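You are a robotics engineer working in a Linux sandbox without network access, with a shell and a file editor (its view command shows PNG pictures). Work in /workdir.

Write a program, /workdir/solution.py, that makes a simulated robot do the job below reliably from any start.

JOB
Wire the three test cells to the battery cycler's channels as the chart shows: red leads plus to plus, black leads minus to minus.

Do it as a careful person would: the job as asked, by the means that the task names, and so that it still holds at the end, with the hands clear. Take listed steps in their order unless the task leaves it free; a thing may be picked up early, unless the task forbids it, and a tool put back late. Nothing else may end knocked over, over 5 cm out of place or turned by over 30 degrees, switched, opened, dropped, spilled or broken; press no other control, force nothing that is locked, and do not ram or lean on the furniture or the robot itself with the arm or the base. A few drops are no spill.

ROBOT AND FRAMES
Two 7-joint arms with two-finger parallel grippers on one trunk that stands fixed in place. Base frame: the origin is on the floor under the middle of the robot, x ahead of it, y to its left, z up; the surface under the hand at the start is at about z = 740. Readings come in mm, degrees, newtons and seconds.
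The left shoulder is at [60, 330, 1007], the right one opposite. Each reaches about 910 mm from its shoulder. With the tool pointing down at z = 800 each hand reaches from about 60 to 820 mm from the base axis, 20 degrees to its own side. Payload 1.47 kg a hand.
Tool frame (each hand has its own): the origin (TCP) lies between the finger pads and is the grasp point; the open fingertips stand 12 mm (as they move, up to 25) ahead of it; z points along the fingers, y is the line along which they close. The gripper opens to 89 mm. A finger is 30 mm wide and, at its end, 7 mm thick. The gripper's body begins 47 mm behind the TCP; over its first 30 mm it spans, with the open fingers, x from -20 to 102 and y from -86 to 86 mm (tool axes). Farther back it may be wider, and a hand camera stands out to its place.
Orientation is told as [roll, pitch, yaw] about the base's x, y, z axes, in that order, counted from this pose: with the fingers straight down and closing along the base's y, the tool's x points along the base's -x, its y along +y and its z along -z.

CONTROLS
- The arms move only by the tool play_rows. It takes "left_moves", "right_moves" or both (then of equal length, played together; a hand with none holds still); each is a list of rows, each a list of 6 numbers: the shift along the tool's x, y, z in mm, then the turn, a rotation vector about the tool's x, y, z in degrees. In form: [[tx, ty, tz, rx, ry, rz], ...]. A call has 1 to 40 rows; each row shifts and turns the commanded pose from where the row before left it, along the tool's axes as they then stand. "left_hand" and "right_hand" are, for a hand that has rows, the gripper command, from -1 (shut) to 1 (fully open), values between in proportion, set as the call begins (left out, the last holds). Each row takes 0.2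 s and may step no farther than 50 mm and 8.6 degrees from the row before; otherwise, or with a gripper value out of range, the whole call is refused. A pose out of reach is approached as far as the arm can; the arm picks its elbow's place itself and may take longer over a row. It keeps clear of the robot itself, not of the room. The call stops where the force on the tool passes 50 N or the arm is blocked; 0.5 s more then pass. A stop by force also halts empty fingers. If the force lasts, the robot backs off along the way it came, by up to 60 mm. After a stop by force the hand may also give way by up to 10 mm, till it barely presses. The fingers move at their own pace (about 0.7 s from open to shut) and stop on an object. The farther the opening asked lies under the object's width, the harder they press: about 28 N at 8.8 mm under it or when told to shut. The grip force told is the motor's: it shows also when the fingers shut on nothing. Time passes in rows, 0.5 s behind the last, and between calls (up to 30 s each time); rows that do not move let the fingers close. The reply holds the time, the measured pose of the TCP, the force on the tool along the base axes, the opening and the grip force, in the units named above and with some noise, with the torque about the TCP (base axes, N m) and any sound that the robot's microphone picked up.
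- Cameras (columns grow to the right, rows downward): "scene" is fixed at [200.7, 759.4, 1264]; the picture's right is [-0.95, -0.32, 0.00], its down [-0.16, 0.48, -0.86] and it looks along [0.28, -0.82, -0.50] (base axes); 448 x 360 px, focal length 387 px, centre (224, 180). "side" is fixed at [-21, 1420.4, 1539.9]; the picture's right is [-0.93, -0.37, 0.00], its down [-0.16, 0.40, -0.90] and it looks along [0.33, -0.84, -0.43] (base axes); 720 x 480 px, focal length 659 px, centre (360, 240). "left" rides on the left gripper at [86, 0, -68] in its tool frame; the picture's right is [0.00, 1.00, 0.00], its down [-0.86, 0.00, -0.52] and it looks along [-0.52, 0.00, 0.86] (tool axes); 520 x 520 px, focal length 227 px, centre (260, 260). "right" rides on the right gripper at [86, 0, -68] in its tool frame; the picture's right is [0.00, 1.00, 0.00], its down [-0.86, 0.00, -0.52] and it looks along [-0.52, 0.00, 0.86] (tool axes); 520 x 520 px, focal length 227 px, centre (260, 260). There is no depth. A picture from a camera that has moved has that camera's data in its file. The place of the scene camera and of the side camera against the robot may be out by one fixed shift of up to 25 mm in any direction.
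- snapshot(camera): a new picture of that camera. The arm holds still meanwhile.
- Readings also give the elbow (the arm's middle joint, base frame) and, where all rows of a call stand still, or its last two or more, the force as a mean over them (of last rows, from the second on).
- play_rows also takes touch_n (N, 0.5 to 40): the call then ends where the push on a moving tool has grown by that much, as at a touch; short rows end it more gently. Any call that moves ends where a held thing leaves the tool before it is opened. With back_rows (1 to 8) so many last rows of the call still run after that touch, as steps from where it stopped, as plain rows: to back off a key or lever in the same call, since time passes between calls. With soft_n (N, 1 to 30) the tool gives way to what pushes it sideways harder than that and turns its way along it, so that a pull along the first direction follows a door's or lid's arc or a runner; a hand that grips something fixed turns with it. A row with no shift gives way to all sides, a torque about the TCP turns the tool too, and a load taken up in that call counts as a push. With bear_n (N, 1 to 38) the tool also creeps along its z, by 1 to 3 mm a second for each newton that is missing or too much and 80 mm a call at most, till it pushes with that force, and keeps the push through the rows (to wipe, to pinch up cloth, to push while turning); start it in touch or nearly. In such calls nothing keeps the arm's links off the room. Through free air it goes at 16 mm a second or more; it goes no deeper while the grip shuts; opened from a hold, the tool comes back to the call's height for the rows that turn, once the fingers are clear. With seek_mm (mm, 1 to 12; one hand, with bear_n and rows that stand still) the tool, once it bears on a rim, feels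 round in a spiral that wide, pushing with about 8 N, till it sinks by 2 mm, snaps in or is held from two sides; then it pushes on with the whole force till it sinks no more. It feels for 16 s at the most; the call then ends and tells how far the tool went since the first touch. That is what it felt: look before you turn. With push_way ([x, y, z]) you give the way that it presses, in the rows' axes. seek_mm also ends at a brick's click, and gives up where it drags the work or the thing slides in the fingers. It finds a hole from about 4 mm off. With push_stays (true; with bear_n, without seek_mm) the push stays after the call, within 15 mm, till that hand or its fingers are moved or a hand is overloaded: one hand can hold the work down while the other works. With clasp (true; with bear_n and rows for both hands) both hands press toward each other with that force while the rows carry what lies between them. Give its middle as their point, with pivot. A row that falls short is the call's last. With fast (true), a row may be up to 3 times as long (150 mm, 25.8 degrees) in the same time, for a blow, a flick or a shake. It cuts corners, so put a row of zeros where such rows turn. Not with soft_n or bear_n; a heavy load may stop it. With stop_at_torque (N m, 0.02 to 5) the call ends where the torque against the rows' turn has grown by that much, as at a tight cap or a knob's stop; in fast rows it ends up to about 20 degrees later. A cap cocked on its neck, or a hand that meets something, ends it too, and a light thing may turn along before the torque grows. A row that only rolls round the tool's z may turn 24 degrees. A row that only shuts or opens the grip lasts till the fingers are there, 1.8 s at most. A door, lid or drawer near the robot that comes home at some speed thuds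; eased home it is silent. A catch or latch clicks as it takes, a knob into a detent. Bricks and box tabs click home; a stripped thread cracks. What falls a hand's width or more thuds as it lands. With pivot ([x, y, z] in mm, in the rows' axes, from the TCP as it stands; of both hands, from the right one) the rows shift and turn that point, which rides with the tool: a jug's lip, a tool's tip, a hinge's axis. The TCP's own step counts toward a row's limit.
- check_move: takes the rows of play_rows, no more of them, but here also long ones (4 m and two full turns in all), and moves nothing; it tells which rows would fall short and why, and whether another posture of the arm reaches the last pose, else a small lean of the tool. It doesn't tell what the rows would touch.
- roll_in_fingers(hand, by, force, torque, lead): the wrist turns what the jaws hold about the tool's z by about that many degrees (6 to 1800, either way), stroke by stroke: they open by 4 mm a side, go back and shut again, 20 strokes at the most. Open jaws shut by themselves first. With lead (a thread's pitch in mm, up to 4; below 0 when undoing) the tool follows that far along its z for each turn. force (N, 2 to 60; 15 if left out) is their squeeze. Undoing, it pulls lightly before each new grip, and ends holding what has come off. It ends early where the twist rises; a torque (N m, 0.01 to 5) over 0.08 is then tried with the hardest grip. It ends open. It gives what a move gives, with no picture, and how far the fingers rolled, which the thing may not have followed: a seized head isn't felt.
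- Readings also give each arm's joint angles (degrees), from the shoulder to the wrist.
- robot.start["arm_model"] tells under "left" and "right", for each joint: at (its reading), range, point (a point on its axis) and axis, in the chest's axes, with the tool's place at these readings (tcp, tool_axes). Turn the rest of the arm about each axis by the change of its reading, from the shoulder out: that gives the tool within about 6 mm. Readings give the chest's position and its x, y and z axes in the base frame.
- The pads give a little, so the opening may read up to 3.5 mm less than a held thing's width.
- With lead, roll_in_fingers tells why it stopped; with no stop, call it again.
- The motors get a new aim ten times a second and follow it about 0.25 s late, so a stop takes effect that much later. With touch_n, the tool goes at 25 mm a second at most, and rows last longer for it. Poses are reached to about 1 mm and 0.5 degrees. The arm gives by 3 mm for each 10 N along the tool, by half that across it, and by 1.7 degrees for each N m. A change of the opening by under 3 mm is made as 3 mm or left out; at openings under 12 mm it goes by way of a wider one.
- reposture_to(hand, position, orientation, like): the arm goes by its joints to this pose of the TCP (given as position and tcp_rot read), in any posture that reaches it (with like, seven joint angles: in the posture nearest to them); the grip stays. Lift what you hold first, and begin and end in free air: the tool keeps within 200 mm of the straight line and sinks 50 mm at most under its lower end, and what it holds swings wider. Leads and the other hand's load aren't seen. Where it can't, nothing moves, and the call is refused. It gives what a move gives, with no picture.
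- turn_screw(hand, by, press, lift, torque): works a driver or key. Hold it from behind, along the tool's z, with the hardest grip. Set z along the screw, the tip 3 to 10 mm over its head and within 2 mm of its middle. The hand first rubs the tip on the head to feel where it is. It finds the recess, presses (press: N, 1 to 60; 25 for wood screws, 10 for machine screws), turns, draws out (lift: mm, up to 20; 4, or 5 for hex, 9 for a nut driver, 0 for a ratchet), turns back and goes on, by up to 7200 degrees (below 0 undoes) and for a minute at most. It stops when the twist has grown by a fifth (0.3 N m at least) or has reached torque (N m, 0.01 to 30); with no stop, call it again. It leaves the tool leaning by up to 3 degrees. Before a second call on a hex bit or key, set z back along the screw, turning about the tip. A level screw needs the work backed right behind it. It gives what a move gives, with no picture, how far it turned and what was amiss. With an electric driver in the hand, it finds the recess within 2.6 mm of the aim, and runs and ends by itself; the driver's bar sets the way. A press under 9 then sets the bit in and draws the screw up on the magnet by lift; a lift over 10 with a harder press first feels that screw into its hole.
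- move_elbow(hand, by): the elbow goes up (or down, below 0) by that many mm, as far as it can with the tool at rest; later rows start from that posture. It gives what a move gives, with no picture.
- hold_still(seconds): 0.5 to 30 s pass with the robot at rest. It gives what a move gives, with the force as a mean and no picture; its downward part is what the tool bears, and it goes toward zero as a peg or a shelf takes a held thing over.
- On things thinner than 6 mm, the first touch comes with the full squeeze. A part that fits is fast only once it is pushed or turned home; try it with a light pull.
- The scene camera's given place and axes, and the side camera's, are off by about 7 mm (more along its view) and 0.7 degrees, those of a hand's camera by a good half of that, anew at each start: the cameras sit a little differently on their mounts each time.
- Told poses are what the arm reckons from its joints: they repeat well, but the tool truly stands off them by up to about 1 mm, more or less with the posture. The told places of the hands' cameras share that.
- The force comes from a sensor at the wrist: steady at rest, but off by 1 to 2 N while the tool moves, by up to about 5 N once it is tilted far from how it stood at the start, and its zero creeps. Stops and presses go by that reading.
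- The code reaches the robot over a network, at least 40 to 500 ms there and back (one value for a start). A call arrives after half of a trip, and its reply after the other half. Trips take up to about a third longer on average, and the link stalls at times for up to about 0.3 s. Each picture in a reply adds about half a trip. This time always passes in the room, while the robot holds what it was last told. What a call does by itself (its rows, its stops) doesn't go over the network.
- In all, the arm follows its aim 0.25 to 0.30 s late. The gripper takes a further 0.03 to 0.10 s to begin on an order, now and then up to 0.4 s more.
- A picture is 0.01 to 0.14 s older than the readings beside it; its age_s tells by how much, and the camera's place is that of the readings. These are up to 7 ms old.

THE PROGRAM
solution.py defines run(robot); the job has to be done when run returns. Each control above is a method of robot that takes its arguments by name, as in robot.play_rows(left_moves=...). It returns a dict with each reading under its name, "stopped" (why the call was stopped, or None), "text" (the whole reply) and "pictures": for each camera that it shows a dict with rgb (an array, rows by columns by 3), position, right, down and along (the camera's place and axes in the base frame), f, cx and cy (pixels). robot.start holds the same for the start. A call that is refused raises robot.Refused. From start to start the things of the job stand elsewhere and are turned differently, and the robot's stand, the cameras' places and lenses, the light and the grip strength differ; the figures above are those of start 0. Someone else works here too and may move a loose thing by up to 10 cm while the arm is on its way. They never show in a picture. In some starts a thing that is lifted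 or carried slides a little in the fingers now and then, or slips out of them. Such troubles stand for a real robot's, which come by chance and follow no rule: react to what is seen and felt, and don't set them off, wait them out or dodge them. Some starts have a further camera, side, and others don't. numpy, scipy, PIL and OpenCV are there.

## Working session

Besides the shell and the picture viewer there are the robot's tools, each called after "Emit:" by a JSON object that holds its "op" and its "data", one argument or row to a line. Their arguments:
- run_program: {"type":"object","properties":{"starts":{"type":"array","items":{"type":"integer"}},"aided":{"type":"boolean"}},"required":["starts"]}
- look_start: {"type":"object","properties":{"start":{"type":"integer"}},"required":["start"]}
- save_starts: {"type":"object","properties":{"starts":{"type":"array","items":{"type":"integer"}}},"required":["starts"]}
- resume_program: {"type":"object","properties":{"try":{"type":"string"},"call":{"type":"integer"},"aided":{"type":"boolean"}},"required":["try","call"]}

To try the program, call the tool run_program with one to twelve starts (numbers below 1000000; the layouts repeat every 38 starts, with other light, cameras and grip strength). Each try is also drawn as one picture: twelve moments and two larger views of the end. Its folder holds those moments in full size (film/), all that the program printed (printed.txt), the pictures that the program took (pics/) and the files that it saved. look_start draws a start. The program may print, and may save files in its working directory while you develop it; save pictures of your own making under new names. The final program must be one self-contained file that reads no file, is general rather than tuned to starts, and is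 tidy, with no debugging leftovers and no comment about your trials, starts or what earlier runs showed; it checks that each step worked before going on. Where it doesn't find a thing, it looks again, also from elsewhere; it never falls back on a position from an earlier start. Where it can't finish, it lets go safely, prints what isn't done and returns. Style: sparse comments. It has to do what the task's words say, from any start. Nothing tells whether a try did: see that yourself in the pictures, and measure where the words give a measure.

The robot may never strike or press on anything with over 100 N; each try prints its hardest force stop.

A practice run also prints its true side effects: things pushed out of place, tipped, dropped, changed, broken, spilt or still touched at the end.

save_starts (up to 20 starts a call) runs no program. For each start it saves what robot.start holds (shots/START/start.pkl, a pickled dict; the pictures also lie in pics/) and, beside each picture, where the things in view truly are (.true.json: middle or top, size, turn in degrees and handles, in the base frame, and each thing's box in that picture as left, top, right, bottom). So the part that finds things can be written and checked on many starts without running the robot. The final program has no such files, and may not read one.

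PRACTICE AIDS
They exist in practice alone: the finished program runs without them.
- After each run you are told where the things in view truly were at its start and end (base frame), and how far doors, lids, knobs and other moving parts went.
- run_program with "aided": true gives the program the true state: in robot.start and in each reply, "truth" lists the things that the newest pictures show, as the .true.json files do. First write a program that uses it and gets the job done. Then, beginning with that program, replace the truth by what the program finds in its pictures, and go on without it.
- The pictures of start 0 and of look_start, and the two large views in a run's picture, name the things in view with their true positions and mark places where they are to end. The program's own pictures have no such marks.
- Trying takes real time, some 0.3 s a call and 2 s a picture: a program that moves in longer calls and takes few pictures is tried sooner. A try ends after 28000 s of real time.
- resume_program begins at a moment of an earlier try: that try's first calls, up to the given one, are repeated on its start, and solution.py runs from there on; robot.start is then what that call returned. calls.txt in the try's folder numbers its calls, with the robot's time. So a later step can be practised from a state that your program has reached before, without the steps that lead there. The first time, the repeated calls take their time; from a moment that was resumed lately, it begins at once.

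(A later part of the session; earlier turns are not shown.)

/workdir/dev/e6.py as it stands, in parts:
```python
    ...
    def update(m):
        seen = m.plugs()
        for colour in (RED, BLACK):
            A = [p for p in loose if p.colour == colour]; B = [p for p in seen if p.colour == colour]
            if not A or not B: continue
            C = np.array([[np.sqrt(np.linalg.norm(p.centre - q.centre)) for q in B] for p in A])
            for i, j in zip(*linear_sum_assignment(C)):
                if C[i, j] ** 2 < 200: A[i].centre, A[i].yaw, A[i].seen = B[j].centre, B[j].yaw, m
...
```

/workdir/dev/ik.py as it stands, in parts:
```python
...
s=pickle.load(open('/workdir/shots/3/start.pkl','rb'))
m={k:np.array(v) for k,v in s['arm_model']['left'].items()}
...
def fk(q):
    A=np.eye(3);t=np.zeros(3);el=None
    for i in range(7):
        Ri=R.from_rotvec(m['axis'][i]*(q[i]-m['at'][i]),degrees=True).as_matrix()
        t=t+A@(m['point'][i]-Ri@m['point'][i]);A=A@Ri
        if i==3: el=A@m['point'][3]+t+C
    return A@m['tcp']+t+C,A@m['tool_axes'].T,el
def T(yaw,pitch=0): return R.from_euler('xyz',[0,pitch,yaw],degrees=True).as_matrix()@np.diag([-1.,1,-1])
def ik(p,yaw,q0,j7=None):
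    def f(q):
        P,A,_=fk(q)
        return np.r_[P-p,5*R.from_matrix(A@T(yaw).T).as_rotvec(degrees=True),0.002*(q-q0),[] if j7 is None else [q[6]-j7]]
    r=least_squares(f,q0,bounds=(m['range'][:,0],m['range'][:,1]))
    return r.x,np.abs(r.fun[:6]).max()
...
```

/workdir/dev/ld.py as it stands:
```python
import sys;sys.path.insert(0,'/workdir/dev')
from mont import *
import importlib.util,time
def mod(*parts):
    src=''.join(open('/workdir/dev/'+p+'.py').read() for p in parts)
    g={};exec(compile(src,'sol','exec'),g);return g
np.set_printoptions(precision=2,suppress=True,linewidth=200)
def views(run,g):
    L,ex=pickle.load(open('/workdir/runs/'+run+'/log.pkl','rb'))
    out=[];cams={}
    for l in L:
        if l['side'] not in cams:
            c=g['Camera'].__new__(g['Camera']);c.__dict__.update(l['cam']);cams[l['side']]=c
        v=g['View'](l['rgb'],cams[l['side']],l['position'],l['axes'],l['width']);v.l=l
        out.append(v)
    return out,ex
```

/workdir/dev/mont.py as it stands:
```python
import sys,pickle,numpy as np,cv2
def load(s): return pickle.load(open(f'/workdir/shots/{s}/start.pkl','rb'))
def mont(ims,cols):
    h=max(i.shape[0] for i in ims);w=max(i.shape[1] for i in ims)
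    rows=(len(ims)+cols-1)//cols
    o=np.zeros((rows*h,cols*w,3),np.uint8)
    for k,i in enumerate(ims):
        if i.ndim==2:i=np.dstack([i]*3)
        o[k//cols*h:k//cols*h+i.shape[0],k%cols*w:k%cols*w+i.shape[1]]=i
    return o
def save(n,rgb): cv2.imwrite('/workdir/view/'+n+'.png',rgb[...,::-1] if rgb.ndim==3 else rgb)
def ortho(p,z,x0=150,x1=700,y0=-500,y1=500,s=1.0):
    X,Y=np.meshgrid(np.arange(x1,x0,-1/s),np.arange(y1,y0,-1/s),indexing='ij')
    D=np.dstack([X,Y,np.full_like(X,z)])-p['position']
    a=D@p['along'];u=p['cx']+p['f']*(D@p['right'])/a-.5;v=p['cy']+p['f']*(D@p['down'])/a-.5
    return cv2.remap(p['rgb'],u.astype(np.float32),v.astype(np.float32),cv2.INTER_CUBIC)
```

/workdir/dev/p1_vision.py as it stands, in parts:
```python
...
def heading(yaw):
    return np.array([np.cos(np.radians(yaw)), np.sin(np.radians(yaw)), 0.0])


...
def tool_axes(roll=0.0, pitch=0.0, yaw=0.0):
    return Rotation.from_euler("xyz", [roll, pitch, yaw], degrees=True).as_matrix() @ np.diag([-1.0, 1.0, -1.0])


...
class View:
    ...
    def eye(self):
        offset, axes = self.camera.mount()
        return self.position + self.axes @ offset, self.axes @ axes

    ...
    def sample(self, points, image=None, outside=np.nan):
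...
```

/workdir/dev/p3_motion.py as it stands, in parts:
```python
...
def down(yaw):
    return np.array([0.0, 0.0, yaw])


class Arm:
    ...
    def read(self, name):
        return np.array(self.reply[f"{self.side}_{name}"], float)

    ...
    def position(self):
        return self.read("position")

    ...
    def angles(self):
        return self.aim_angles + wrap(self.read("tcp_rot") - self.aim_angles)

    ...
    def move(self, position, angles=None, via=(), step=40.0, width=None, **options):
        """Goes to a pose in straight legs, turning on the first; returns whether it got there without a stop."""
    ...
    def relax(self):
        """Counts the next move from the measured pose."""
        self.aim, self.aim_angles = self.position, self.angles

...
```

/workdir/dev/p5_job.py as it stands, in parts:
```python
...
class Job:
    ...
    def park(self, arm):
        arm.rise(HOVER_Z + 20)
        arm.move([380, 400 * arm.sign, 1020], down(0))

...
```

View /workdir/view/a.png

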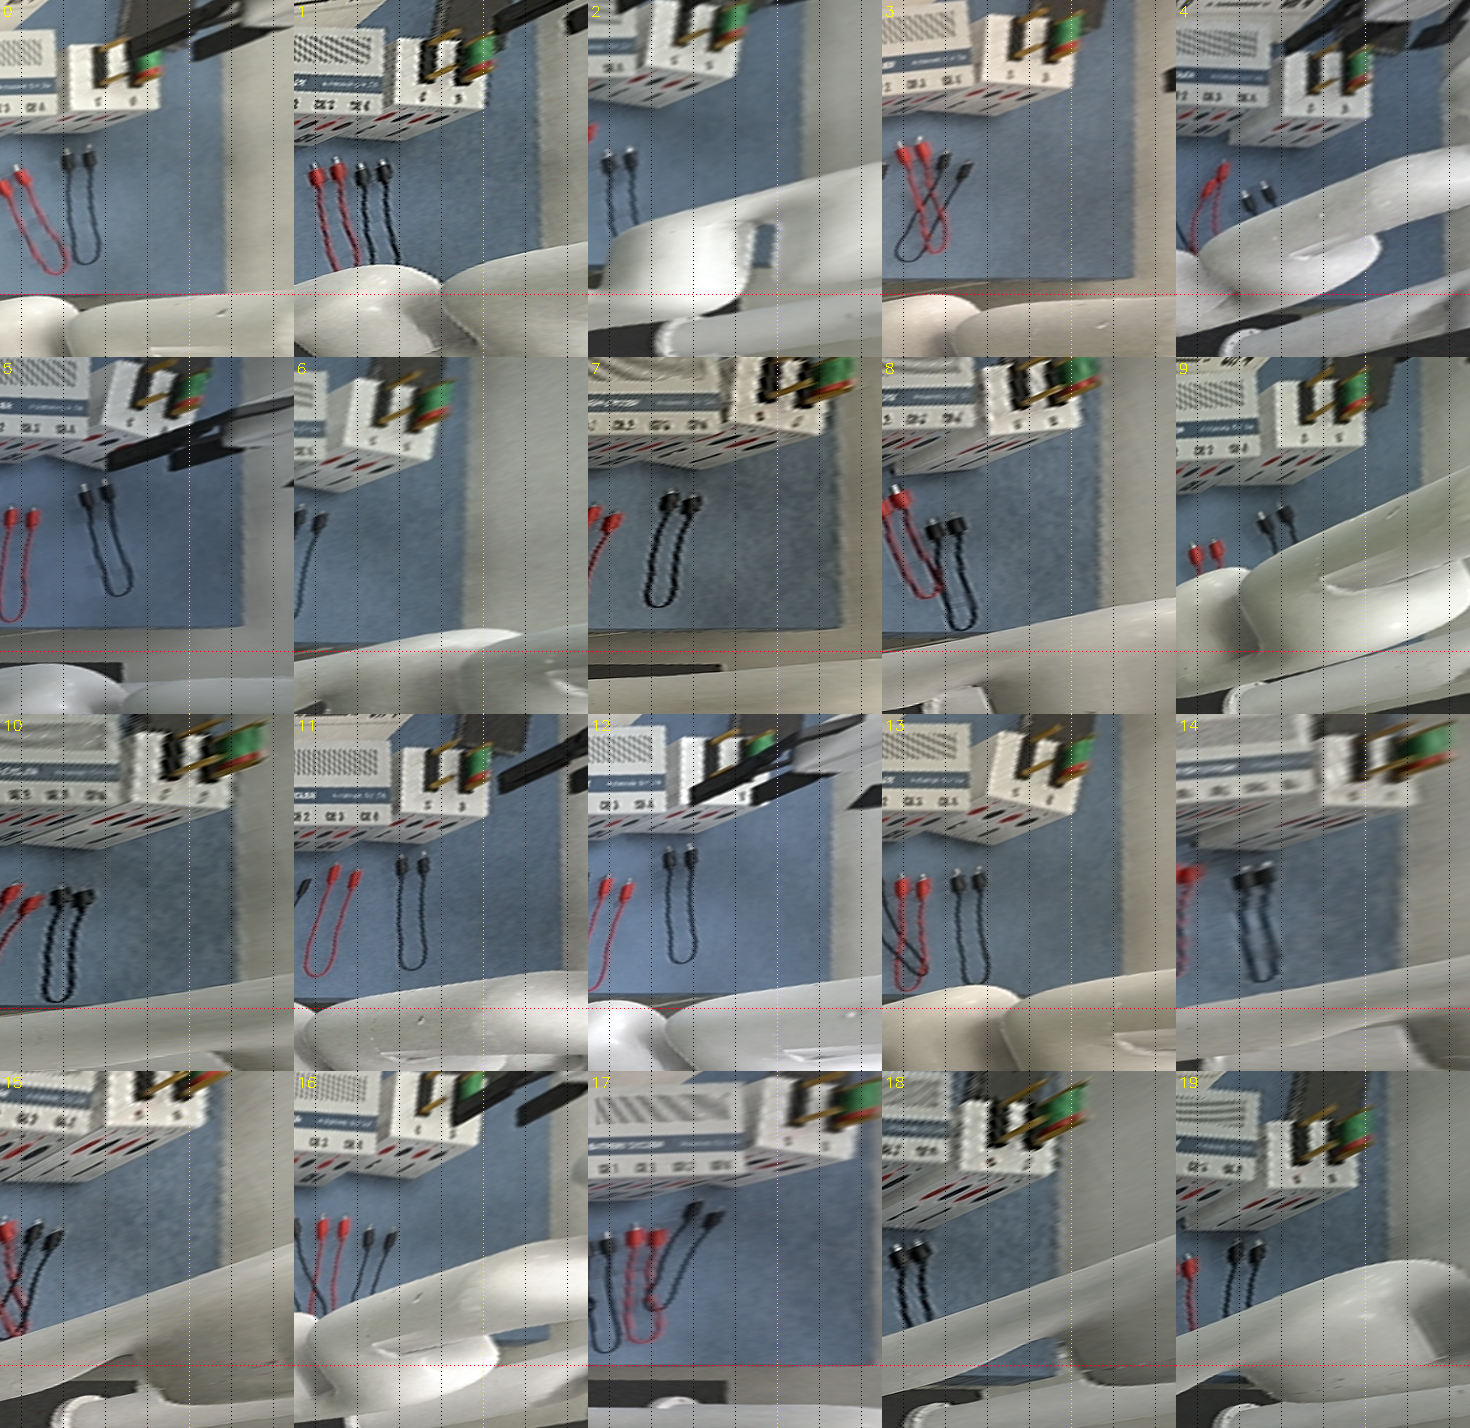

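```bash
cd /workdir && cat > dev/e9.py <<'EOF'

def run(robot):
    job = Job(robot)
    def J(arm, tag=''):
        print(tag, arm.side[0], arm.position.round(), arm.angles.round(), 'q', arm.read('joint angles').round(), 'el', arm.read('elbow').round(), arm.reply['time_s'], [l[:170] for l in arm.reply['text'].split('\n') if not l.startswith(('left_', 'right_', 'chest', 'time_s')) and 'allow a turn' not in l])
    job.park(job.arms[1])
    arm = job.arms[0]
    def repost(p, yaw, like):
        try:
            arm.reply = robot.reposture_to(hand=arm.side, position=p, orientation=[0, 0, yaw], like=like)
        except robot.Refused as e:
            print('refused', e)
        arm.relax(); J(arm, 'repost')
    def elbow(by):
        try:
            arm.reply = robot.move_elbow(hand=arm.side, by=by)
        except robot.Refused as e:
            print('refused', e)
        arm.relax(); J(arm, 'elbow %d' % by)
    arm.move([480, 250, 950], down(0)); J(arm)
    repost([480, 250, 950], 0, [-50, 15, 65, 115, -20, 65, -160])
    for k in range(2):
        arm.reply = robot.play_rows(left_moves=[[0] * 6] * 5); J(arm, 'zeros')
    arm.reply = robot.hold_still(seconds=2); J(arm, 'still')
    elbow(100)
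    arm.move([480, 250, 900]); J(arm, 'down')
    arm.move([480, 250, 800], touch_n=6); J(arm, 'down slow')
    arm.move([480, 250, 880], touch_n=6); J(arm, 'up slow')
    elbow(100)
    arm.move([590, 270, 880], down(-16), touch_n=6); J(arm, 'carry')
    arm.move([610, 270, 880], step=3.0, touch_n=6); J(arm, 'push')
    arm.move([630, 270, 880], step=3.0, touch_n=6); J(arm, 'push')
    elbow(100)
    arm.move([610, 270, 880], step=3.0, touch_n=6); J(arm, 'push')
    arm.move([480, 280, 880], down(-30)); J(arm, 'hover')
    arm.move([480, 280, 800], touch_n=6); J(arm, 'down slow')
    arm.move([480, 280, 880], touch_n=6); J(arm, 'up slow')
    elbow(100)
    arm.move([480, 280, 880], down(30)); J(arm, 'hover')
    elbow(100)
    arm.move([480, 330, 1000], down(45)); J(arm, 'park')
    arm.move([420, 330, 1000], down(45)); J(arm, 'park')
    elbow(100)
    arm.move([380, 0, 1040], [0, -15, 0]); J(arm, 'overview')
    arm.move([620, 0, 1020], [0, -50, 0]); J(arm, 'chart')
    arm.move([480, 250, 950], down(0)); J(arm)
    repost([480, 250, 950], 0, [50, 25, -65, 115, 30, 65, 160])
    arm.move([480, 250, 800], touch_n=6); J(arm, 'down slow')
    arm.move([480, 250, 880], touch_n=6); J(arm, 'up slow')
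    arm.move([590, 230, 880], down(16), touch_n=6); J(arm, 'carry')
    arm.move([640, 230, 880], down(16), touch_n=6); J(arm, 'carry')
    arm.move([480, 100, 880], down(0), touch_n=6); J(arm, 'carry')
    arm.move([480, 250, 880], down(30), touch_n=6); J(arm, 'carry')
EOF
cat dev/p1_vision.py dev/p2_plugs.py dev/p2b_chart.py dev/p3_motion.py dev/dbg.py dev/p4_plan.py dev/p5_job.py dev/e9.py > solution.py
python3 - <<'EOF'
import json,glob,numpy as np
ends={0:-683,1:-738,2:-595,3:-750,4:-785,5:-728,6:-560,7:-755,8:-668,9:-738,10:-712,11:-788,12:-735,13:-715,14:-690,15:-680,16:-762,17:-818,18:-570,19:-655}
for n in range(20):
    t=json.load(open('/workdir/shots/%d/pics/000_side.true.json'%n))['things']
    o={}
    for c in ('side','scene','left','right'):
        for x in json.load(open('/workdir/shots/%d/pics/000_%s.true.json'%(n,c)))['things']:
            if 'lead' not in x['name'] and 'plug' not in x['name']: o[x['name']]=x.get('centre')
    print(n,ends[n],o)
EOF
```

```text
0 -683 {}
1 -738 {}
2 -595 {}
3 -750 {}
4 -785 {}
5 -728 {}
6 -560 {}
7 -755 {}
8 -668 {}
9 -738 {}
10 -712 {}
11 -788 {}
12 -735 {}
13 -715 {}
14 -690 {}
15 -680 {}
16 -762 {}
17 -818 {}
18 -570 {}
19 -655 {}
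```

Emit:
{"op": "run_program", "data": {
  "starts": [17],
  "aided": true
}}

```text
start 17: the program ran to its end; ended at 103 s after 35 calls; force stops 0; side effects: none; picture: runs/016_start17/film.png
truly, at the start (base frame, mm): red test lead middle [333.0, 278.0, 743.0]; red banana plug middle [478.0, 250.0, 746.0], turned -111.0 degrees; red banana plug middle [460.0, 201.0, 746.0], turned -111.0 degrees; black test lead middle [372.0, -49.0, 746.0]; black banana plug middle [427.0, 89.0, 746.0], turned 157.0 degrees; black banana plug middle [480.0, 40.0, 746.0], turned 126.0 degrees; red test lead middle [381.0, 16.0, 743.0]; red banana plug middle [524.0, -29.0, 746.0], turned -117.0 degrees; red banana plug middle [495.0, -75.0, 746.0], turned -111.0 degrees; black test lead middle [331.0, -172.0, 743.0]; black banana plug middle [471.0, -122.0, 746.0], turned -80.0 degrees; black banana plug middle [480.0, -173.0, 746.0], turned -80.0 degrees; red test lead middle [354.0, -260.0, 744.0]; red banana plug middle [501.0, -235.0, 746.0], turned -90.0 degrees; red banana plug middle [500.0, -286.0, 746.0], turned -96.0 degrees; black test lead middle [422.0, -331.0, 743.0]
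truly, at the end (base frame, mm): red test lead middle [333.0, 278.0, 743.0]; red banana plug middle [478.0, 250.0, 746.0], turned -111.0 degrees; red banana plug middle [460.0, 201.0, 746.0], turned -111.0 degrees; black test lead middle [372.0, -49.0, 746.0]; black banana plug middle [427.0, 89.0, 746.0], turned 157.0 degrees; black banana plug middle [480.0, 40.0, 746.0], turned 126.0 degrees; red test lead middle [381.0, 16.0, 743.0]; red banana plug middle [524.0, -29.0, 746.0], turned -117.0 degrees; red banana plug middle [495.0, -75.0, 746.0], turned -111.0 degrees; black test lead middle [331.0, -172.0, 743.0]; black banana plug middle [471.0, -122.0, 746.0], turned -80.0 degrees; black banana plug middle [480.0, -173.0, 746.0], turned -80.0 degrees; red test lead middle [354.0, -260.0, 744.0]; red banana plug middle [501.0, -235.0, 746.0], turned -90.0 degrees; red banana plug middle [500.0, -286.0, 746.0], turned -96.0 degrees; black test lead middle [422.0, -331.0, 743.0]
 -32.   28.   45.  103.  -23.   58. -174.] el [ 225.  391. 1248.] 36.7 []
hover l [480. 280. 880.] [  0.   0. -30.] q [ -84.   30.   95.  132.  -37.   57. -175.] el [ 128.  468. 1262.] 38.1 []
down slow l [481. 280. 799.] [  0.   0. -30.] q [ -70.   38.   78.  134.  -52.   50. -166.] el [ 173.  492. 1229.] 42.0 []
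up slow l [481. 280. 879.] [  0.  -0. -30.] q [ -82.   40.   96.  131.  -46.   63. -169.] el [ 139.  505. 1235.] 45.8 []
elbow 100 l [481. 280. 879.] [  0.   0. -30.] q [ -83.   31.   95.  132.  -38.   57. -175.] el [ 129.  470. 1260.] 46.9 ['left hand out of reach, approached as far as the arm can: row 1']
hover l [480. 281. 880.] [ 0. -0. 30.] q [ -88.   19.   97.  134.  -25.   51. -124.] el [ 116.  419. 1285.] 49.3 []
elbow 100 l [480. 280. 880.] [ 0. -0. 30.] q [-111.    4.  118.  135.   -5.   48. -139.] el [ 104.  344. 1301.] 50.6 ['left hand out of reach, approached as far as the arm can: row 1']
park l [ 480.  330. 1000.] [-0.  0. 45.] q [-121.   19.  127.  122.  -16.   70. -122.] el [  62.  408. 1294.] 52.1 []
park l [ 420.  330. 1000.] [-0. -0. 45.] q [-127.   33.  136.  133.  -23.   74. -114.] el [  11.  453. 1273.] 53.1 []
elbow 100 l [ 420.  330. 1000.] [ 0.  0. 45.] q [-144.   27.  149.  133.  -14.   71. -122.] el [   2.  406. 1289.] 54.3 ['left hand out of reach, approached as far as the arm can: row 1']
overview l [ 378.    0. 1040.] [  0. -15.  -0.] q [ -98.   13.  152.  120.  -20.   64. -118.] el [  82.  355. 1303.] 56.9 []
chart l [ 618.   -0. 1021.] [ -0. -50.   0.] q [-108.  -14.  140.  111.  -49.   23. -104.] el [ 128.  234. 1281.] 58.9 []
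 l [480. 249. 950.] [ 0. -0. -0.] q [-118.   11.  131.  127.   -9.   60. -162.] el [  85.  367. 1301.] 62.0 []
repost l [481. 250. 950.] [ 0. -0.  0.] q [  93.   65. -109.  122.   59.   91.  146.] el [  97.   70. 1147.] 69.4 []
down slow l [479. 249. 800.] [ 0. -0.  0.] q [ 91.  71. -90. 131.  75.  77. 142.] el [ 106.   52. 1104.] 76.1 []
up slow l [479. 250. 880.] [ 0. -0.  0.] q [  93.   67. -101.  128.   65.   84.  144.] el [  96.   61. 1130.] 79.9 []
carry l [590. 229. 880.] [-0.  0. 16.] q [ 73.  68. -91. 102.  68.  87. 166.] el [ 191.   87. 1119.] 85.0 []
carry l [639. 230. 880.] [-0.  0. 16.] q [ 63.  69. -88.  90.  69.  89. 170.] el [ 233.  111. 1111.] 87.7 []
carry l [479. 100. 880.] [-0.  0. -0.] q [102.  69. -97. 117.  68.  87. 164.] el [  56.   54. 1119.] 96.5 []
carry l [480. 249. 880.] [-0.  0. 30.] q [  92.   70. -102.  128.   67.   86.  173.] el [ 101.   57. 1119.] 103.2 []
```

```bash
cd /workdir && cut -c1-250 runs/016_start17/printed.txt
```

```text
 l [480. 249. 951.] [0. 0. 0.] q [  39.   -8.  -27.  127.   -4.   60. -166.] el [  80.  345. 1304.] 4.3 []
repost l [480. 250. 951.] [ 0. -0. -0.] q [ -34.  -10.   43.  127.    7.   60. -175.] el [  71.  295. 1302.] 7.4 []
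zeros l [480. 250. 951.] [ 0. -0. -0.] q [ -34.  -10.   43.  127.    7.   60. -175.] el [  71.  295. 1302.] 9.0 []
zeros l [480. 250. 951.] [ 0. -0. -0.] q [ -34.  -10.   43.  127.    7.   60. -175.] el [  71.  295. 1302.] 10.6 []
still l [480. 250. 951.] [ 0. -0. -0.] q [ -34.  -10.   43.  127.    7.   60. -175.] el [  71.  295. 1302.] 13.2 []
elbow 100 l [480. 250. 951.] [ 0. -0. -0.] q [ -34.  -10.   43.  127.    7.   60. -175.] el [  71.  295. 1302.] 14.2 ['left hand out of reach, approached as far as the arm can: row 1']
down l [479. 249. 899.] [ 0.  0. -0.] q [ -33.   -4.   44.  132.    4.   51. -172.] el [  93.  308. 1302.] 15.2 []
down slow l [480. 249. 800.] [ 0. -0. -0.] q [ -30.   12.   40.  137.  -14.   34. -159.] el [ 163.  350. 1286.] 19.8 []
up slow l [480. 249. 880.] [ 0. -0. -0.] q [ -32.   -2.   43.  134.    1.   47. -170.] el [ 104.  316. 1301.] 23.6 []
elbow 100 l [480. 249. 880.] [ 0. -0. -0.] q [ -32.   -2.   43.  134.    1.   47. -170.] el [ 104.  316. 1301.] 24.6 ['left hand out of reach, approached as far as the arm can: row 1']
carry l [590. 270. 880.] [ -0.   0. -16.] q [ -35.   24.   47.  109.  -21.   56. -175.] el [ 207.  387. 1259.] 29.7 []
push l [609. 271. 880.] [ -0.   0. -16.] q [ -33.   28.   45.  104.  -23.   58. -174.] el [ 223.  391. 1248.] 31.7 []
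push l [629. 271. 880.] [ -0.   0. -16.] q [ -30.   32.   44.   98.  -24.   60. -174.] el [ 239.  392. 1237.] 33.8 []
elbow 100 l [629. 271. 880.] [ -0.   0. -16.] q [ -30.   32.   44.   98.  -24.   60. -174.] el [ 239.  392. 1237.] 34.7 ['left hand out of reach, approached as far as the arm can: row 1']
push l [611. 270. 880.] [ -0.   0. -16.] q [ -32.   28.   45.  103.  -23.   58. -174.] el [ 225.  391. 1248.] 36.7 []
hover l [480. 280. 880.] [  0.   0. -30.] q [ -84.   30.   95.  132.  -37.   57. -175.] el [ 128.  468. 1262.] 38.1 []
down slow l [481. 280. 799.] [  0.   0. -30.] q [ -70.   38.   78.  134.  -52.   50. -166.] el [ 173.  492. 1229.] 42.0 []
up slow l [481. 280. 879.] [  0.  -0. -30.] q [ -82.   40.   96.  131.  -46.   63. -169.] el [ 139.  505. 1235.] 45.8 []
elbow 100 l [481. 280. 879.] [  0.   0. -30.] q [ -83.   31.   95.  132.  -38.   57. -175.] el [ 129.  470. 1260.] 46.9 ['left hand out of reach, approached as far as the arm can: row 1']
hover l [480. 281. 880.] [ 0. -0. 30.] q [ -88.   19.   97.  134.  -25.   51. -124.] el [ 116.  419. 1285.] 49.3 []
elbow 100 l [480. 280. 880.] [ 0. -0. 30.] q [-111.    4.  118.  135.   -5.   48. -139.] el [ 104.  344. 1301.] 50.6 ['left hand out of reach, approached as far as the arm can: row 1']
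park l [ 480.  330. 1000.] [-0.  0. 45.] q [-121.   19.  127.  122.  -16.   70. -122.] el [  62.  408. 1294.] 52.1 []
park l [ 420.  330. 1000.] [-0. -0. 45.] q [-127.   33.  136.  133.  -23.   74. -114.] el [  11.  453. 1273.] 53.1 []
elbow 100 l [ 420.  330. 1000.] [ 0.  0. 45.] q [-144.   27.  149.  133.  -14.   71. -122.] el [   2.  406. 1289.] 54.3 ['left hand out of reach, approached as far as the arm can: row 1']
overview l [ 378.    0. 1040.] [  0. -15.  -0.] q [ -98.   13.  152.  120.  -20.   64. -118.] el [  82.  355. 1303.] 56.9 []
chart l [ 618.   -0. 1021.] [ -0. -50.   0.] q [-108.  -14.  140.  111.  -49.   23. -104.] el [ 128.  234. 1281.] 58.9 []
 l [480. 249. 950.] [ 0. -0. -0.] q [-118.   11.  131.  127.   -9.   60. -162.] el [  85.  367. 1301.] 62.0 []
repost l [481. 250. 950.] [ 0. -0.  0.] q [  93.   65. -109.  122.   59.   91.  146.] el [  97.   70. 1147.] 69.4 []
down slow l [479. 249. 800.] [ 0. -0.  0.] q [ 91.  71. -90. 131.  75.  77. 142.] el [ 106.   52. 1104.] 76.1 []
up slow l [479. 250. 880.] [ 0. -0.  0.] q [  93.   67. -101.  128.   65.   84.  144.] el [  96.   61. 1130.] 79.9 []
carry l [590. 229. 880.] [-0.  0. 16.] q [ 73.  68. -91. 102.  68.  87. 166.] el [ 191.   87. 1119.] 85.0 []
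carry l [639. 230. 880.] [-0.  0. 16.] q [ 63.  69. -88.  90.  69.  89. 170.] el [ 233.  111. 1111.] 87.7 []
carry l [479. 100. 880.] [-0.  0. -0.] q [102.  69. -97. 117.  68.  87. 164.] el [  56.   54. 1119.] 96.5 []
carry l [480. 249. 880.] [-0.  0. 30.] q [  92.   70. -102.  128.   67.   86.  173.] el [ 101.   57. 1119.] 103.2 []
```

```bash
cd /workdir && cat > dev/pinv.py <<'EOF'
import sys;sys.path.insert(0,'/workdir/dev')
from ik import *
def chain(q):
    A=np.eye(3);t=np.zeros(3);ax=[];pt=[]
    for i in range(7):
        ax.append(A@m['axis'][i]);pt.append(A@m['point'][i]+t+C)
        Ri=R.from_rotvec(m['axis'][i]*(q[i]-m['at'][i]),degrees=True).as_matrix()
        t=t+A@(m['point'][i]-Ri@m['point'][i]);A=A@Ri
    P=A@m['tcp']+t+C
    J=np.array([np.r_[np.cross(a,P-p)/1000,a] for a,p in zip(ax,pt)]).T
    return P,A@m['tool_axes'].T,J,pt[3]
def follow(q,p1,a1,a0,n=30,gain=0.0,trace=None,soft=0):
    q=np.array(q,float);p0=chain(q)[0];a0=np.array(a0,float);a1=np.array(a1,float)
    for k in range(1,n+1):
        p=p0+(np.array(p1)-p0)*k/n;a=a0+(a1-a0)*k/n
        Tg=R.from_euler('xyz',a,degrees=True).as_matrix()@np.diag([-1.,1,-1])
        for it in range(6):
            P,A,J,el=chain(q)
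            e=np.r_[(p-P)/1000,R.from_matrix(Tg@A.T).as_rotvec()]
            if np.abs(e).max()<2e-4: break
            free=np.ones(7)
            for _ in range(3):
                Jf=J*free
                d=np.degrees(Jf.T@np.linalg.solve(Jf@Jf.T+1e-5*np.eye(6),e))
                over=((q+d>m['range'][:,1])|(q+d<m['range'][:,0]))&(free>0)&((np.abs(q-m['range'][:,0])<.01)|(np.abs(q-m['range'][:,1])<.01))
                if not over.any():break
                free[over]=0
            q=np.clip(q+np.clip(d,-15,15),m['range'][:,0],m['range'][:,1])
        if trace is not None: trace.append(np.r_[q,el,np.abs(e).max()])
    return q,chain(q)[3]
if __name__=='__main__':
    import re
    for f in ('runs/015_start3/printed.txt','runs/016_start17/printed.txt'):
        prev=None
        for l in open('/workdir/'+f):
            v=re.findall(r'\[([-\d. ]+)\]',l)
            if len(v)<4 or ' l [' not in l: continue
            p,a,q,el=[np.array(x.split(),float) for x in v[:4]]
            if prev is not None and not l.startswith(('repost','elbow','zeros','still')):
                qq,e=follow(prev[2],p,a,prev[1])
                print(l[:8].ljust(8),p,'true',q,el[1],'pred',qq,e[1].round())
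            prev=(p,a,q)
EOF
python3 dev/pinv.py
```

```text
 l [450. [450. 101. 880.] true [ -49.   29.   86.  126.  -35.   57. -104.] 406.0 pred [ -50.   29.   86.  126.  -35.   57. -104.] 407.0
 l [449. [449. -50. 879.] true [ -14.   45.   73.  104.  -46.   68. -136.] 333.0 pred [ -14.   45.   73.  104.  -47.   68. -135.] 334.0
 l [ 579 [ 579. -100.  880.] true [  12.   59.   55.   60.  -45.   80. -122.] 231.0 pred [  12.   59.   56.   61.  -46.   80. -121.] 233.0
 l [580. [580. 199. 880.] true [ -44.   40.   70.  106.  -41.   65. -139.] 433.0 pred [ -43.   38.   68.  107.  -40.   64. -139.] 428.0
 l [581. [581. 460. 879.] true [ -76.   53.   81.  105.  -55.   74. -176.] 549.0 pred [ -76.   53.   81.  105.  -55.   74. -175.] 550.0
 l [451. [451. 450. 880.] true [ -98.   83.  107.  130.  -74.   98. -175.] 623.0 pred [ -97.   85.  107.  130.  -75.   99. -175.] 624.0
 l [400. [400. 300. 880.] true [-93.  68. 110. 144. -62.  83. -67.] 598.0 pred [-93.  68. 110. 145. -62.  83. -66.] 598.0
 l [330. [330. 101. 880.] true [-56.  65. 108. 142. -61.  81. -92.] 518.0 pred [-56.  65. 108. 142. -61.  81. -92.] 518.0
 l [ 379 [ 379.    1. 1040.] true [-32.  51. 110. 106. -47.  95. -98.] 403.0 pred [-32.  51. 110. 106. -47.  95. -97.] 403.0
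 l [ 381 [ 381.  400. 1020.] true [ -90.   87.  133.  128.  -58.  120. -132.] 620.0 pred [ -90.   87.  133.  128.  -58.  120. -131.] 620.0
 l [600. [600. 350. 880.] true [ -61.   89.  106.  101.  -85.  106. -154.] 560.0 pred [ -61.   88.  106.  102.  -85.  105. -153.] 561.0
 l [640. [640. 399. 880.] true [ -58.   88.  105.   90.  -87.  106. -163.] 551.0 pred [ -58.   88.  105.   90.  -87.  105. -163.] 552.0
 l [449. [449. 100. 881.] true [ -42.   86.  106.  121.  -78.  102. -100.] 489.0 pred [-43.  86. 107. 122. -78. 102. -99.] 490.0
 l [ 380 [ 380.  400. 1021.] true [ -84.   93.  136.  127.  -60.  127. -128.] 618.0 pred [ -84.   93.  136.  127.  -60.  127. -127.] 618.0
down l [ [479. 249. 899.] true [ -33.   -4.   44.  132.    4.   51. -172.] 308.0 pred [ -33.   -4.   44.  132.    4.   51. -172.] 308.0
down slo [480. 249. 800.] true [ -30.   12.   40.  137.  -14.   34. -159.] 350.0 pred [ -31.   12.   41.  137.  -14.   35. -159.] 351.0
up slow  [480. 249. 880.] true [ -32.   -2.   43.  134.    1.   47. -170.] 316.0 pred [ -33.   -2.   44.  134.    1.   48. -170.] 316.0
carry l  [590. 270. 880.] true [ -35.   24.   47.  109.  -21.   56. -175.] 387.0 pred [ -35.   24.   47.  109.  -21.   56. -175.] 387.0
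push l [ [609. 271. 880.] true [ -33.   28.   45.  104.  -23.   58. -174.] 391.0 pred [ -33.   28.   45.  104.  -23.   58. -175.] 391.0
push l [ [629. 271. 880.] true [ -30.   32.   44.   98.  -24.   60. -174.] 392.0 pred [ -30.   32.   44.   99.  -25.   60. -174.] 392.0
push l [ [611. 270. 880.] true [ -32.   28.   45.  103.  -23.   58. -174.] 391.0 pred [ -33.   28.   45.  103.  -23.   58. -174.] 391.0
hover l  [480. 280. 880.] true [ -84.   30.   95.  132.  -37.   57. -175.] 468.0 pred [ -84.   31.   95.  132.  -37.   57. -175.] 469.0
down slo [481. 280. 799.] true [ -70.   38.   78.  134.  -52.   50. -166.] 492.0 pred [ -68.   33.   75.  135.  -47.   46. -169.] 471.0
up slow  [481. 280. 879.] true [ -82.   40.   96.  131.  -46.   63. -169.] 505.0 pred [ -82.   37.   95.  132.  -43.   60. -171.] 492.0
hover l  [480. 281. 880.] true [ -88.   19.   97.  134.  -25.   51. -124.] 419.0 pred [ -89.   16.   97.  134.  -21.   50. -127.] 404.0
park l [ [ 480.  330. 1000.] true [-121.   19.  127.  122.  -16.   70. -122.] 408.0 pred [-120.   19.  127.  122.  -16.   70. -122.] 408.0
park l [ [ 420.  330. 1000.] true [-127.   33.  136.  133.  -23.   74. -114.] 453.0 pred [-128.   33.  137.  133.  -23.   74. -114.] 451.0
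overview [ 378.    0. 1040.] true [ -98.   13.  152.  120.  -20.   64. -118.] 355.0 pred [-122.   12.  174.  120.  -15.   63. -122.] 340.0
chart l  [ 618.   -0. 1021.] true [-108.  -14.  140.  111.  -49.   23. -104.] 234.0 pred [-109.  -14.  140.  111.  -51.   23. -103.] 235.0
 l [480. [480. 249. 950.] true [-118.   11.  131.  127.   -9.   60. -162.] 367.0 pred [-117.   11.  130.  127.   -9.   60. -162.] 367.0
down slo [479. 249. 800.] true [ 91.  71. -90. 131.  75.  77. 142.] 52.0 pred [ 91.  71. -90. 131.  76.  78. 142.] 51.0
up slow  [479. 250. 880.] true [  93.   67. -101.  128.   65.   84.  144.] 61.0 pred [  93.   67. -101.  128.   66.   84.  144.] 61.0
carry l  [590. 229. 880.] true [ 73.  68. -91. 102.  68.  87. 166.] 87.0 pred [ 73.  68. -92. 103.  69.  87. 167.] 85.0
carry l  [639. 230. 880.] true [ 63.  69. -88.  90.  69.  89. 170.] 111.0 pred [ 63.  69. -88.  90.  69.  88. 170.] 109.0
carry l  [479. 100. 880.] true [102.  69. -97. 117.  68.  87. 164.] 54.0 pred [102.  69. -97. 117.  68.  86. 164.] 54.0
carry l  [480. 249. 880.] true [  92.   70. -102.  128.   67.   86.  173.] 57.0 pred [  92.   70. -101.  128.   67.   86.  173.] 57.0
```

```bash
cd /workdir && cat > dev/t15.py <<'EOF'
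from pinv import *
import cv2
def corner(q):
    A=np.eye(3);t=np.zeros(3);ax=[];pt=[]
    for i in range(7):
        ax.append(A@m['axis'][i]);pt.append(A@m['point'][i]+t+C)
        Ri=R.from_rotvec(m['axis'][i]*(q[i]-m['at'][i]),degrees=True).as_matrix()
        t=t+A@(m['point'][i]-Ri@m['point'][i]);A=A@Ri
    c=pt[4]+ax[4]*((pt[3]-pt[4])@ax[4])
    return pt[3],c,ax[3],ax[4]
np.set_printoptions(precision=2)
for tag,q in (('hit',[-74,47,78,108,-50,70,-174]),('hit',[-79,48,83,112,-52,70,-175]),('hit',[-105,55,132,133,-38,91,-138]),('hit',[-96,55,122,136,-45,83,-132]),('no',[-64,53,81,104,-56,75,-162]),('no',[-59,56,77,92,-56,78,-170]),('no',[-100,55,125,127,-42,91,-141])):
    print(tag,*corner(np.array(q,float)))
EOF
cd dev; python3 t15.py; cd ..; python3 - <<'EOF'
import sys;sys.path.insert(0,'dev')
from mont import *
import glob
from ld import *
g=mod('p1_vision','p2_plugs')
ims=[]
for r in ('014_start0','014_start2','014_start4','014_start5'):
    V,ex=views(r,g)
    print(r,np.array(ex))
    vs=[v for v in V if v.l['side']=='right' and v.l['tag'] in('survey','<listcomp>')]
    v=vs[2];print(v.position)
    X,Y=np.meshgrid(np.arange(700,100,-1.),np.arange(-200,-800,-1.),indexing='ij')
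    im=np.nan_to_num(v.sample(np.dstack([X,Y,0*X+740]))).astype(np.uint8)
    im[::4,::100]=255;im[::100,::4]=255
    ims.append(im)
save('a',mont(ims,2))
EOF
```

```text
hit [ 170.46  528.91 1198.79] [ 208.76  577.52 1245.46] [-0.02  0.7  -0.72] [-0.87  0.34  0.36]
hit [ 153.49  537.93 1198.24] [ 192.41  587.15 1243.74] [ 0.01  0.68 -0.74] [-0.86  0.37  0.33]
hit [  40.8   552.39 1203.77] [  71.94  587.81 1265.28] [ 0.54  0.58 -0.61] [-0.74  0.67 -0.01]
hit [  80.87  557.4  1197.78] [ 125.02  589.35 1252.9 ] [ 0.48  0.54 -0.69] [-0.67  0.73  0.11]
no [ 211.33  521.96 1176.72] [ 255.06  569.39 1219.68] [ 0.12  0.6  -0.79] [-0.82  0.51  0.27]
no [ 232.33  517.45 1161.  ] [ 267.82  571.41 1203.85] [ 0.09  0.58 -0.81] [-0.88  0.42  0.21]
no [  63.68  556.75 1199.66] [  95.14  598.19 1257.11] [ 0.48  0.56 -0.67] [-0.78  0.63 -0.03]
014_start0 [[ 566.31  302.48  789.47    3.85]
 [ 566.26    7.72  789.82    1.38]
 [ 581.84 -280.85  789.39    0.47]]
[ 497.4 -352.5  929.5]
014_start2 [[ 609.94  402.24  790.64   -5.65]
 [ 612.39  110.    789.88    0.07]
 [ 621.26 -169.18  789.94   -9.16]]
[ 536.7 -249.1  929.6]
014_start4 [[ 630.83  188.02  789.8    13.15]
 [ 591.77  -90.58  790.93   -2.6 ]
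 [ 562.31 -384.3   790.6    -1.98]]
[ 477.5 -448.5  929.1]
014_start5 [[ 670.    244.22  791.07   11.82]
 [ 643.12  -44.85  790.09   -2.39]
 [ 644.28 -330.89  789.95  -15.58]]
[ 558.9 -403.   929.9]
```

View /workdir/view/a.png

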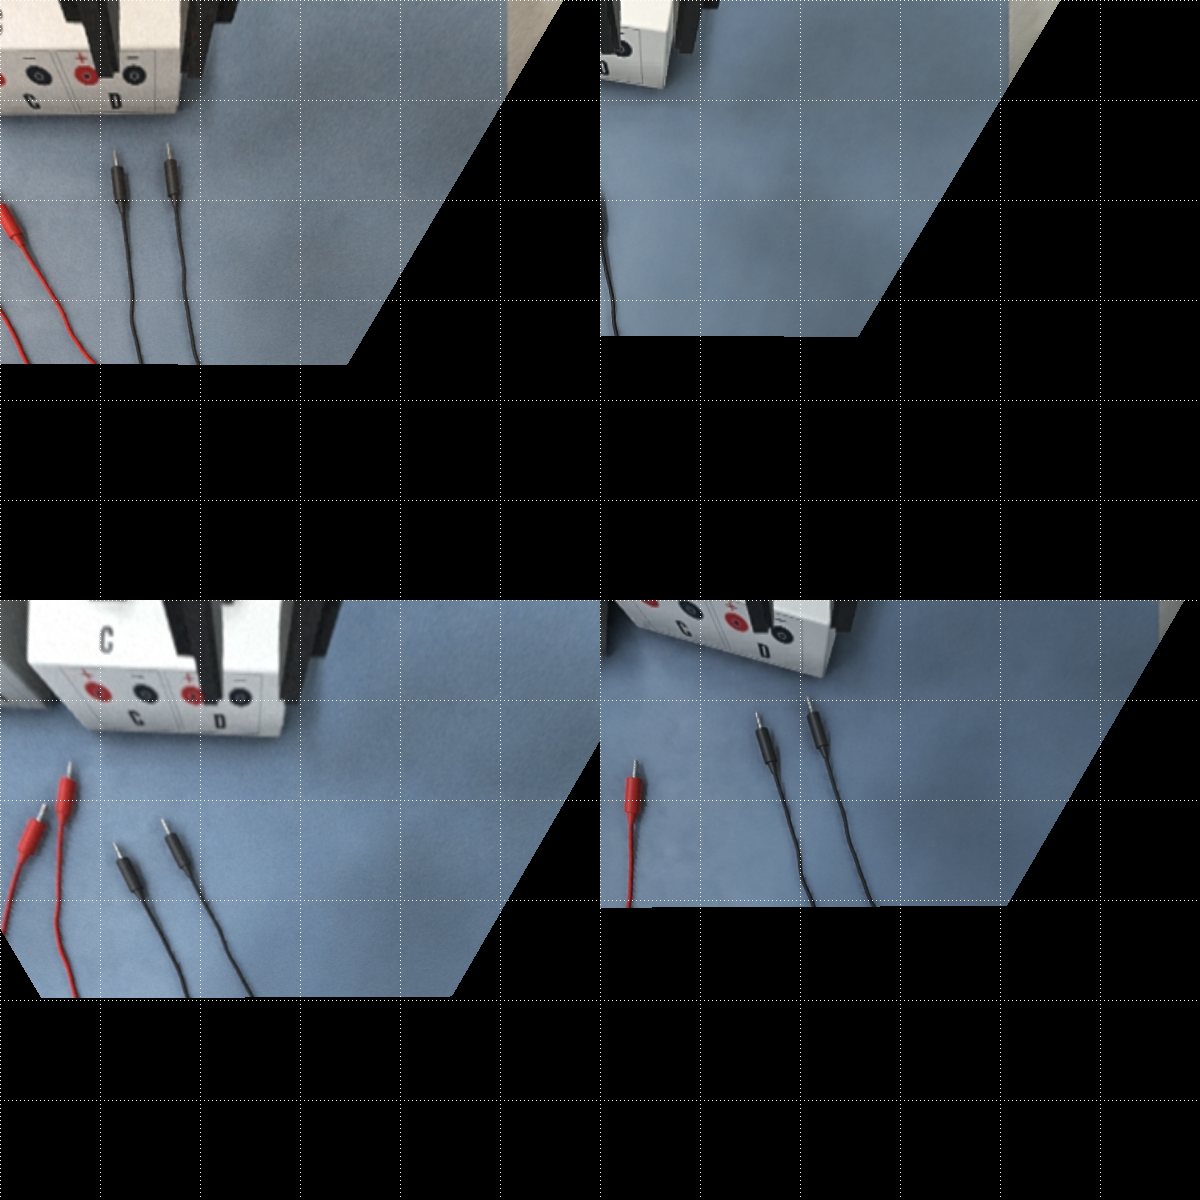

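```bash
cd /workdir && cat > dev/p3a_linkage.py <<'EOF'


# ---------------------------------------------------------------- arms

class Linkage:
    """An arm's joints, to foresee the postures that rows lead to: the arm follows them with the least joint motion."""

    def __init__(self, model, chest):
        self.model = {name: np.array(value, float) for name, value in model.items()}
        self.points, self.tcp = self.model["point"] + chest, self.model["tcp"] + chest

    def pose(self, joints):
        """The tool's place and axes, their Jacobian (per m), and the forearm's end at the elbow."""
        turn, shift, axes, points = np.eye(3), np.zeros(3), [], []
        for axis, point, angle in zip(self.model["axis"], self.points, np.radians(joints - self.model["at"])):
            axes.append(turn @ axis)
            points.append(turn @ point + shift)
            turn = turn @ cv2.Rodrigues(axis * angle)[0]
            shift = points[-1] - turn @ point
        tcp = turn @ self.tcp + shift
        jacobian = np.hstack([np.cross(axes, tcp - points) / 1000, axes]).T
        return tcp, turn @ self.model["tool_axes"].T, jacobian, points[4] + axes[4] * ((points[3] - points[4]) @ axes[4])

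    def follow(self, joints, poses):
        """The joints after going straight through these (position, angles), and the elbow's way; None if it falls short."""
        low, high = self.model["range"].T
        elbows = []
        for start, end in zip(poses, poses[1:]):
            start, end = np.concatenate(start), np.concatenate(end)
            for goal in np.linspace(start, end, int(np.abs((end - start) / [25, 25, 25, 6, 6, 6]).max()) + 2):
                goal_axes = tool_axes(*goal[3:])
                for _ in range(8):
                    tcp, axes, jacobian, elbow = self.pose(joints)
                    miss = np.r_[(goal[:3] - tcp) / 1000, cv2.Rodrigues(goal_axes @ axes.T)[0].ravel()]
                    if np.abs(miss).max() < 0.002:
                        break
                    for _ in range(2):
                        step = np.degrees(jacobian.T @ np.linalg.solve(jacobian @ jacobian.T + 1e-5 * np.eye(6), miss))
                        jacobian = jacobian * ~((joints <= low) & (step < 0) | (joints >= high) & (step > 0))
                    joints = np.clip(joints + step.clip(-15, 15), low, high)
                else:
                    return None
                elbows.append(elbow)
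        return joints, np.array(elbows)
EOF
cat > dev/t16.py <<'EOF'
from ld import *
import ik
from multiprocessing import Pool
g=mod('p1_vision','p3a_linkage');globals().update(g)
np.set_printoptions(precision=0)
L=Linkage(ik.s['arm_model']['left'],ik.s['chest position'])
def down(y): return np.array([0,0,y],float)
def tasks(n,seed=0):
    r=np.random.default_rng(seed);out=[]
    while len(out)<n:
        cy=r.uniform(-130,140);fx=r.uniform(545,670)
        if r.random()<.5: sy=cy+r.uniform(-133,133);yaw=r.uniform(-4,4)
        else: sy=cy+290+r.uniform(-57,57);yaw=r.uniform(-16,16)
        S=np.array([fx-45,sy,810.])
        P=np.array([fx-r.uniform(60,190),cy+r.uniform(-150,400),766.]);py=np.clip(r.normal(0,22),-50,60)
        if np.linalg.norm((S-P)[:2])>380 or max(np.hypot(S[0]+25-60,S[1]-330),np.hypot(P[0]-60,P[1]-330))>700: continue
        out.append((cy+717,P,py,S,yaw))
    return out
def path(home,P,py,S,yaw):
    hy=np.clip(py,-15,40);H=P+40*heading(hy);H[2]=880
    up=lambda p,z:np.array([p[0],p[1],z])
    return [home,(H,down(hy)),(up(P,880),down(py)),(P,down(py)),(up(P,850),down(py)),(up(S,850),down(yaw)),(S,down(yaw)),(S+28*heading(yaw),down(yaw)),(up(S,880)+28*heading(yaw),down(yaw))]
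def solve(p,yaw,ey):
    def f(q):
        P,A,_,_=L.pose(q);el=ik.fk(q)[2]
        return np.r_[P-p,5*Rotation.from_matrix(A@tool_axes(0,0,yaw).T).as_rotvec(degrees=True),el[1]-ey]
    return least_squares(f,[-45,25,60,115,-30,60,-150]).x
T=tasks(150)
def ev(a):
    p,yaw,ey=a;p=np.array(p,float);q=solve(p,yaw,ey)
    if q[6]<-175: return a,q,'j7'
    res=[L.follow(q,path((p,down(yaw)),*t[1:])) for t in T]
    m=np.array([t[0]-r[1][:,1].max() for t,r in zip(T,res) if r])
    return a,q,'fail %d'%sum(r is None for r in res),'margins',np.sort(m)[:6],[tuple(np.round([t[1][0],t[1][1],t[2],t[3][0],t[3][1],t[4]]).astype(int).tolist()) for t,r in zip(T,res) if r is None][:3]
if __name__=='__main__':
    t=time.time();print(ev(((480,200,980),0,380)),time.time()-t)
    C=[((x,y,z),yaw,ey) for x,y,z in ((480,200,980),(520,250,980),(450,150,980),(500,300,1000)) for yaw in (20,) for ey in (360,390,420)]
    with Pool(6) as p:
        for r in p.map(ev,C): print(*r)
EOF
cd dev && OMP_NUM_THREADS=1 python3 t16.py
```

```text
(((480, 200, 980), 0, 380), array([ -97.,   14.,  118.,  121.,  -13.,   66., -152.]), 'fail 40', 'margins', array([ 50.,  91., 146., 169., 172., 180.]), [(598, 268, -16, 617, 250, 11), (448, 265, -5, 548, 381, 6), (409, -1, 43, 540, 296, -3)]) 3.0435287952423096
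((480, 200, 980), 20, 360) [-109.   10.  129.  121.   -8.   65. -136.] fail 50 margins [ 50.  91. 169. 180. 181. 196.] [(598, 268, -16, 617, 250, 11), (448, 265, -5, 548, 381, 6), (409, -1, 43, 540, 296, -3)]
((480, 200, 980), 20, 390) [ -92.   16.  115.  121.  -16.   66. -130.] fail 29 margins [ 50.  91. 145. 146. 169. 176.] [(598, 268, -16, 617, 250, 11), (448, 265, -5, 548, 381, 6), (409, -1, 43, 540, 296, -3)]
((480, 200, 980), 20, 420) [ -84.   22.  109.  121.  -23.   69. -125.] fail 0 margins [ 37.  91. 113. 114. 122. 123.] []
((520, 250, 980), 20, 360) [ -85.    8.   98.  116.   -9.   66. -143.] fail 8 margins [ 51.  91. 123. 147. 154. 161.] [(448, 265, -5, 548, 381, 6), (409, -1, 43, 540, 296, -3), (469, 295, 17, 570, 245, -5)]
((520, 250, 980), 20, 390) [ -80.   15.   96.  115.  -16.   67. -138.] fail 2 margins [ 50.  91. 123. 139. 140. 148.] [(469, 295, 17, 570, 245, -5), (423, 187, -6, 521, 177, -13)]
((520, 250, 980), 20, 420) [ -78.   22.   96.  115.  -23.   69. -132.] fail 0 margins [ 41.  91. 111. 112. 118. 124.] []
((450, 150, 980), 20, 360) [-289.  -11.  317.  123.   -8.   65. -128.] fail 54 margins [ 50.  91. 169. 180. 181. 203.] [(598, 268, -16, 617, 250, 11), (448, 265, -5, 548, 381, 6), (409, -1, 43, 540, 296, -3)]
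((450, 150, 980), 20, 390) [ -90.   17.  120.  123.  -16.   66. -122.] fail 28 margins [ 50.  91. 140. 146. 169. 170.] [(598, 268, -16, 617, 250, 11), (409, -1, 43, 540, 296, -3), (479, 126, -28, 599, 28, -2)]
((450, 150, 980), 20, 420) [ -80.   24.  113.  123.  -24.   69. -116.] fail 0 margins [ 26.  91.  98. 100. 112. 123.] []
((500, 300, 1000), 20, 360) [-130.    9.  137.  119.   -7.   68. -151.] fail 54 margins [ 50.  91. 169. 180. 181. 203.] [(598, 268, -16, 617, 250, 11), (448, 265, -5, 548, 381, 6), (409, -1, 43, 540, 296, -3)]
((500, 300, 1000), 20, 390) [-110.   14.  120.  118.  -13.   69. -145.] fail 47 margins [ 50.  91. 169. 180. 181. 183.] [(598, 268, -16, 617, 250, 11), (448, 265, -5, 548, 381, 6), (409, -1, 43, 540, 296, -3)]
((500, 300, 1000), 20, 420) [-100.   20.  112.  118.  -20.   71. -140.] fail 12 margins [ 51.  91. 123. 147. 148. 152.] [(409, -1, 43, 540, 296, -3), (471, 104, 30, 567, 346, -12), (455, 52, -43, 576, -19, 0)]
```

```bash
cd /workdir/dev && cat > t17.py <<'EOF'
from t16 import *
if __name__=='__main__':
    C=[((x,y,z),yaw,ey) for x,y,z in ((520,380,980),(560,380,980),(540,400,950),(500,380,950)) for yaw in (40,) for ey in (440,460,480)]
    with Pool(6) as p:
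        for r in p.map(ev,C): print(*r,L.pose(r[1])[3])
EOF
OMP_NUM_THREADS=1 python3 t17.py
```

```text
((520, 380, 980), 40, 440) [ -96.   23.   98.  116.  -24.   69. -128.] fail 1 margins [ 46.  91. 105. 110. 121. 123.] [(409, -1, 43, 540, 296, -3)] [ 132.  465. 1347.]
((520, 380, 980), 40, 460) [ -94.   27.   99.  115.  -28.   71. -124.] fail 0 margins [ 31.  88.  88.  91.  99. 101.] [] [ 135.  490. 1336.]
((520, 380, 980), 40, 480) [ -92.   32.   99.  115.  -33.   74. -121.] fail 0 margins [16. 66. 70. 75. 76. 77.] [] [ 138.  514. 1322.]
((560, 380, 980), 40, 440) [ -76.   24.   81.  107.  -25.   71. -127.] fail 1 margins [ 51.  91. 102. 110. 115. 122.] [(386, 161, 8, 518, 126, 1)] [ 170.  467. 1338.]
((560, 380, 980), 40, 460) [ -77.   29.   85.  106.  -30.   73. -124.] fail 0 margins [30. 82. 83. 91. 94. 97.] [] [ 172.  492. 1326.]
((560, 380, 980), 40, 480) [ -78.   34.   88.  106.  -35.   76. -120.] fail 0 margins [12. 59. 63. 72. 73. 74.] [] [ 176.  517. 1311.]
((540, 400, 950), 40, 440) [ -84.   22.   84.  114.  -24.   65. -130.] fail 1 margins [ 50.  91. 107. 117. 121. 122.] [(395, 270, 38, 516, 36, -1)] [ 159.  466. 1340.]
((540, 400, 950), 40, 460) [ -85.   27.   86.  114.  -29.   67. -127.] fail 0 margins [38. 90. 91. 93. 98. 99.] [] [ 159.  491. 1329.]
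((540, 400, 950), 40, 480) [ -85.   32.   89.  113.  -34.   70. -123.] fail 0 margins [22. 72. 73. 74. 75. 76.] [] [ 160.  515. 1316.]
((500, 380, 950), 40, 440) [-102.   23.  103.  123.  -25.   64. -127.] fail 3 margins [ 50.  91. 116. 123. 123. 124.] [(409, -1, 43, 540, 296, -3), (394, -15, 11, 513, 244, -11), (415, 69, 23, 501, 292, -13)] [ 125.  465. 1346.]
((500, 380, 950), 40, 460) [-100.   27.  102.  123.  -29.   66. -124.] fail 0 margins [ 37.  91.  97.  98. 100. 102.] [] [ 126.  488. 1335.]
((500, 380, 950), 40, 480) [ -98.   32.  102.  122.  -33.   69. -120.] fail 0 margins [22. 76. 76. 78. 78. 79.] [] [ 128.  512. 1322.]
```

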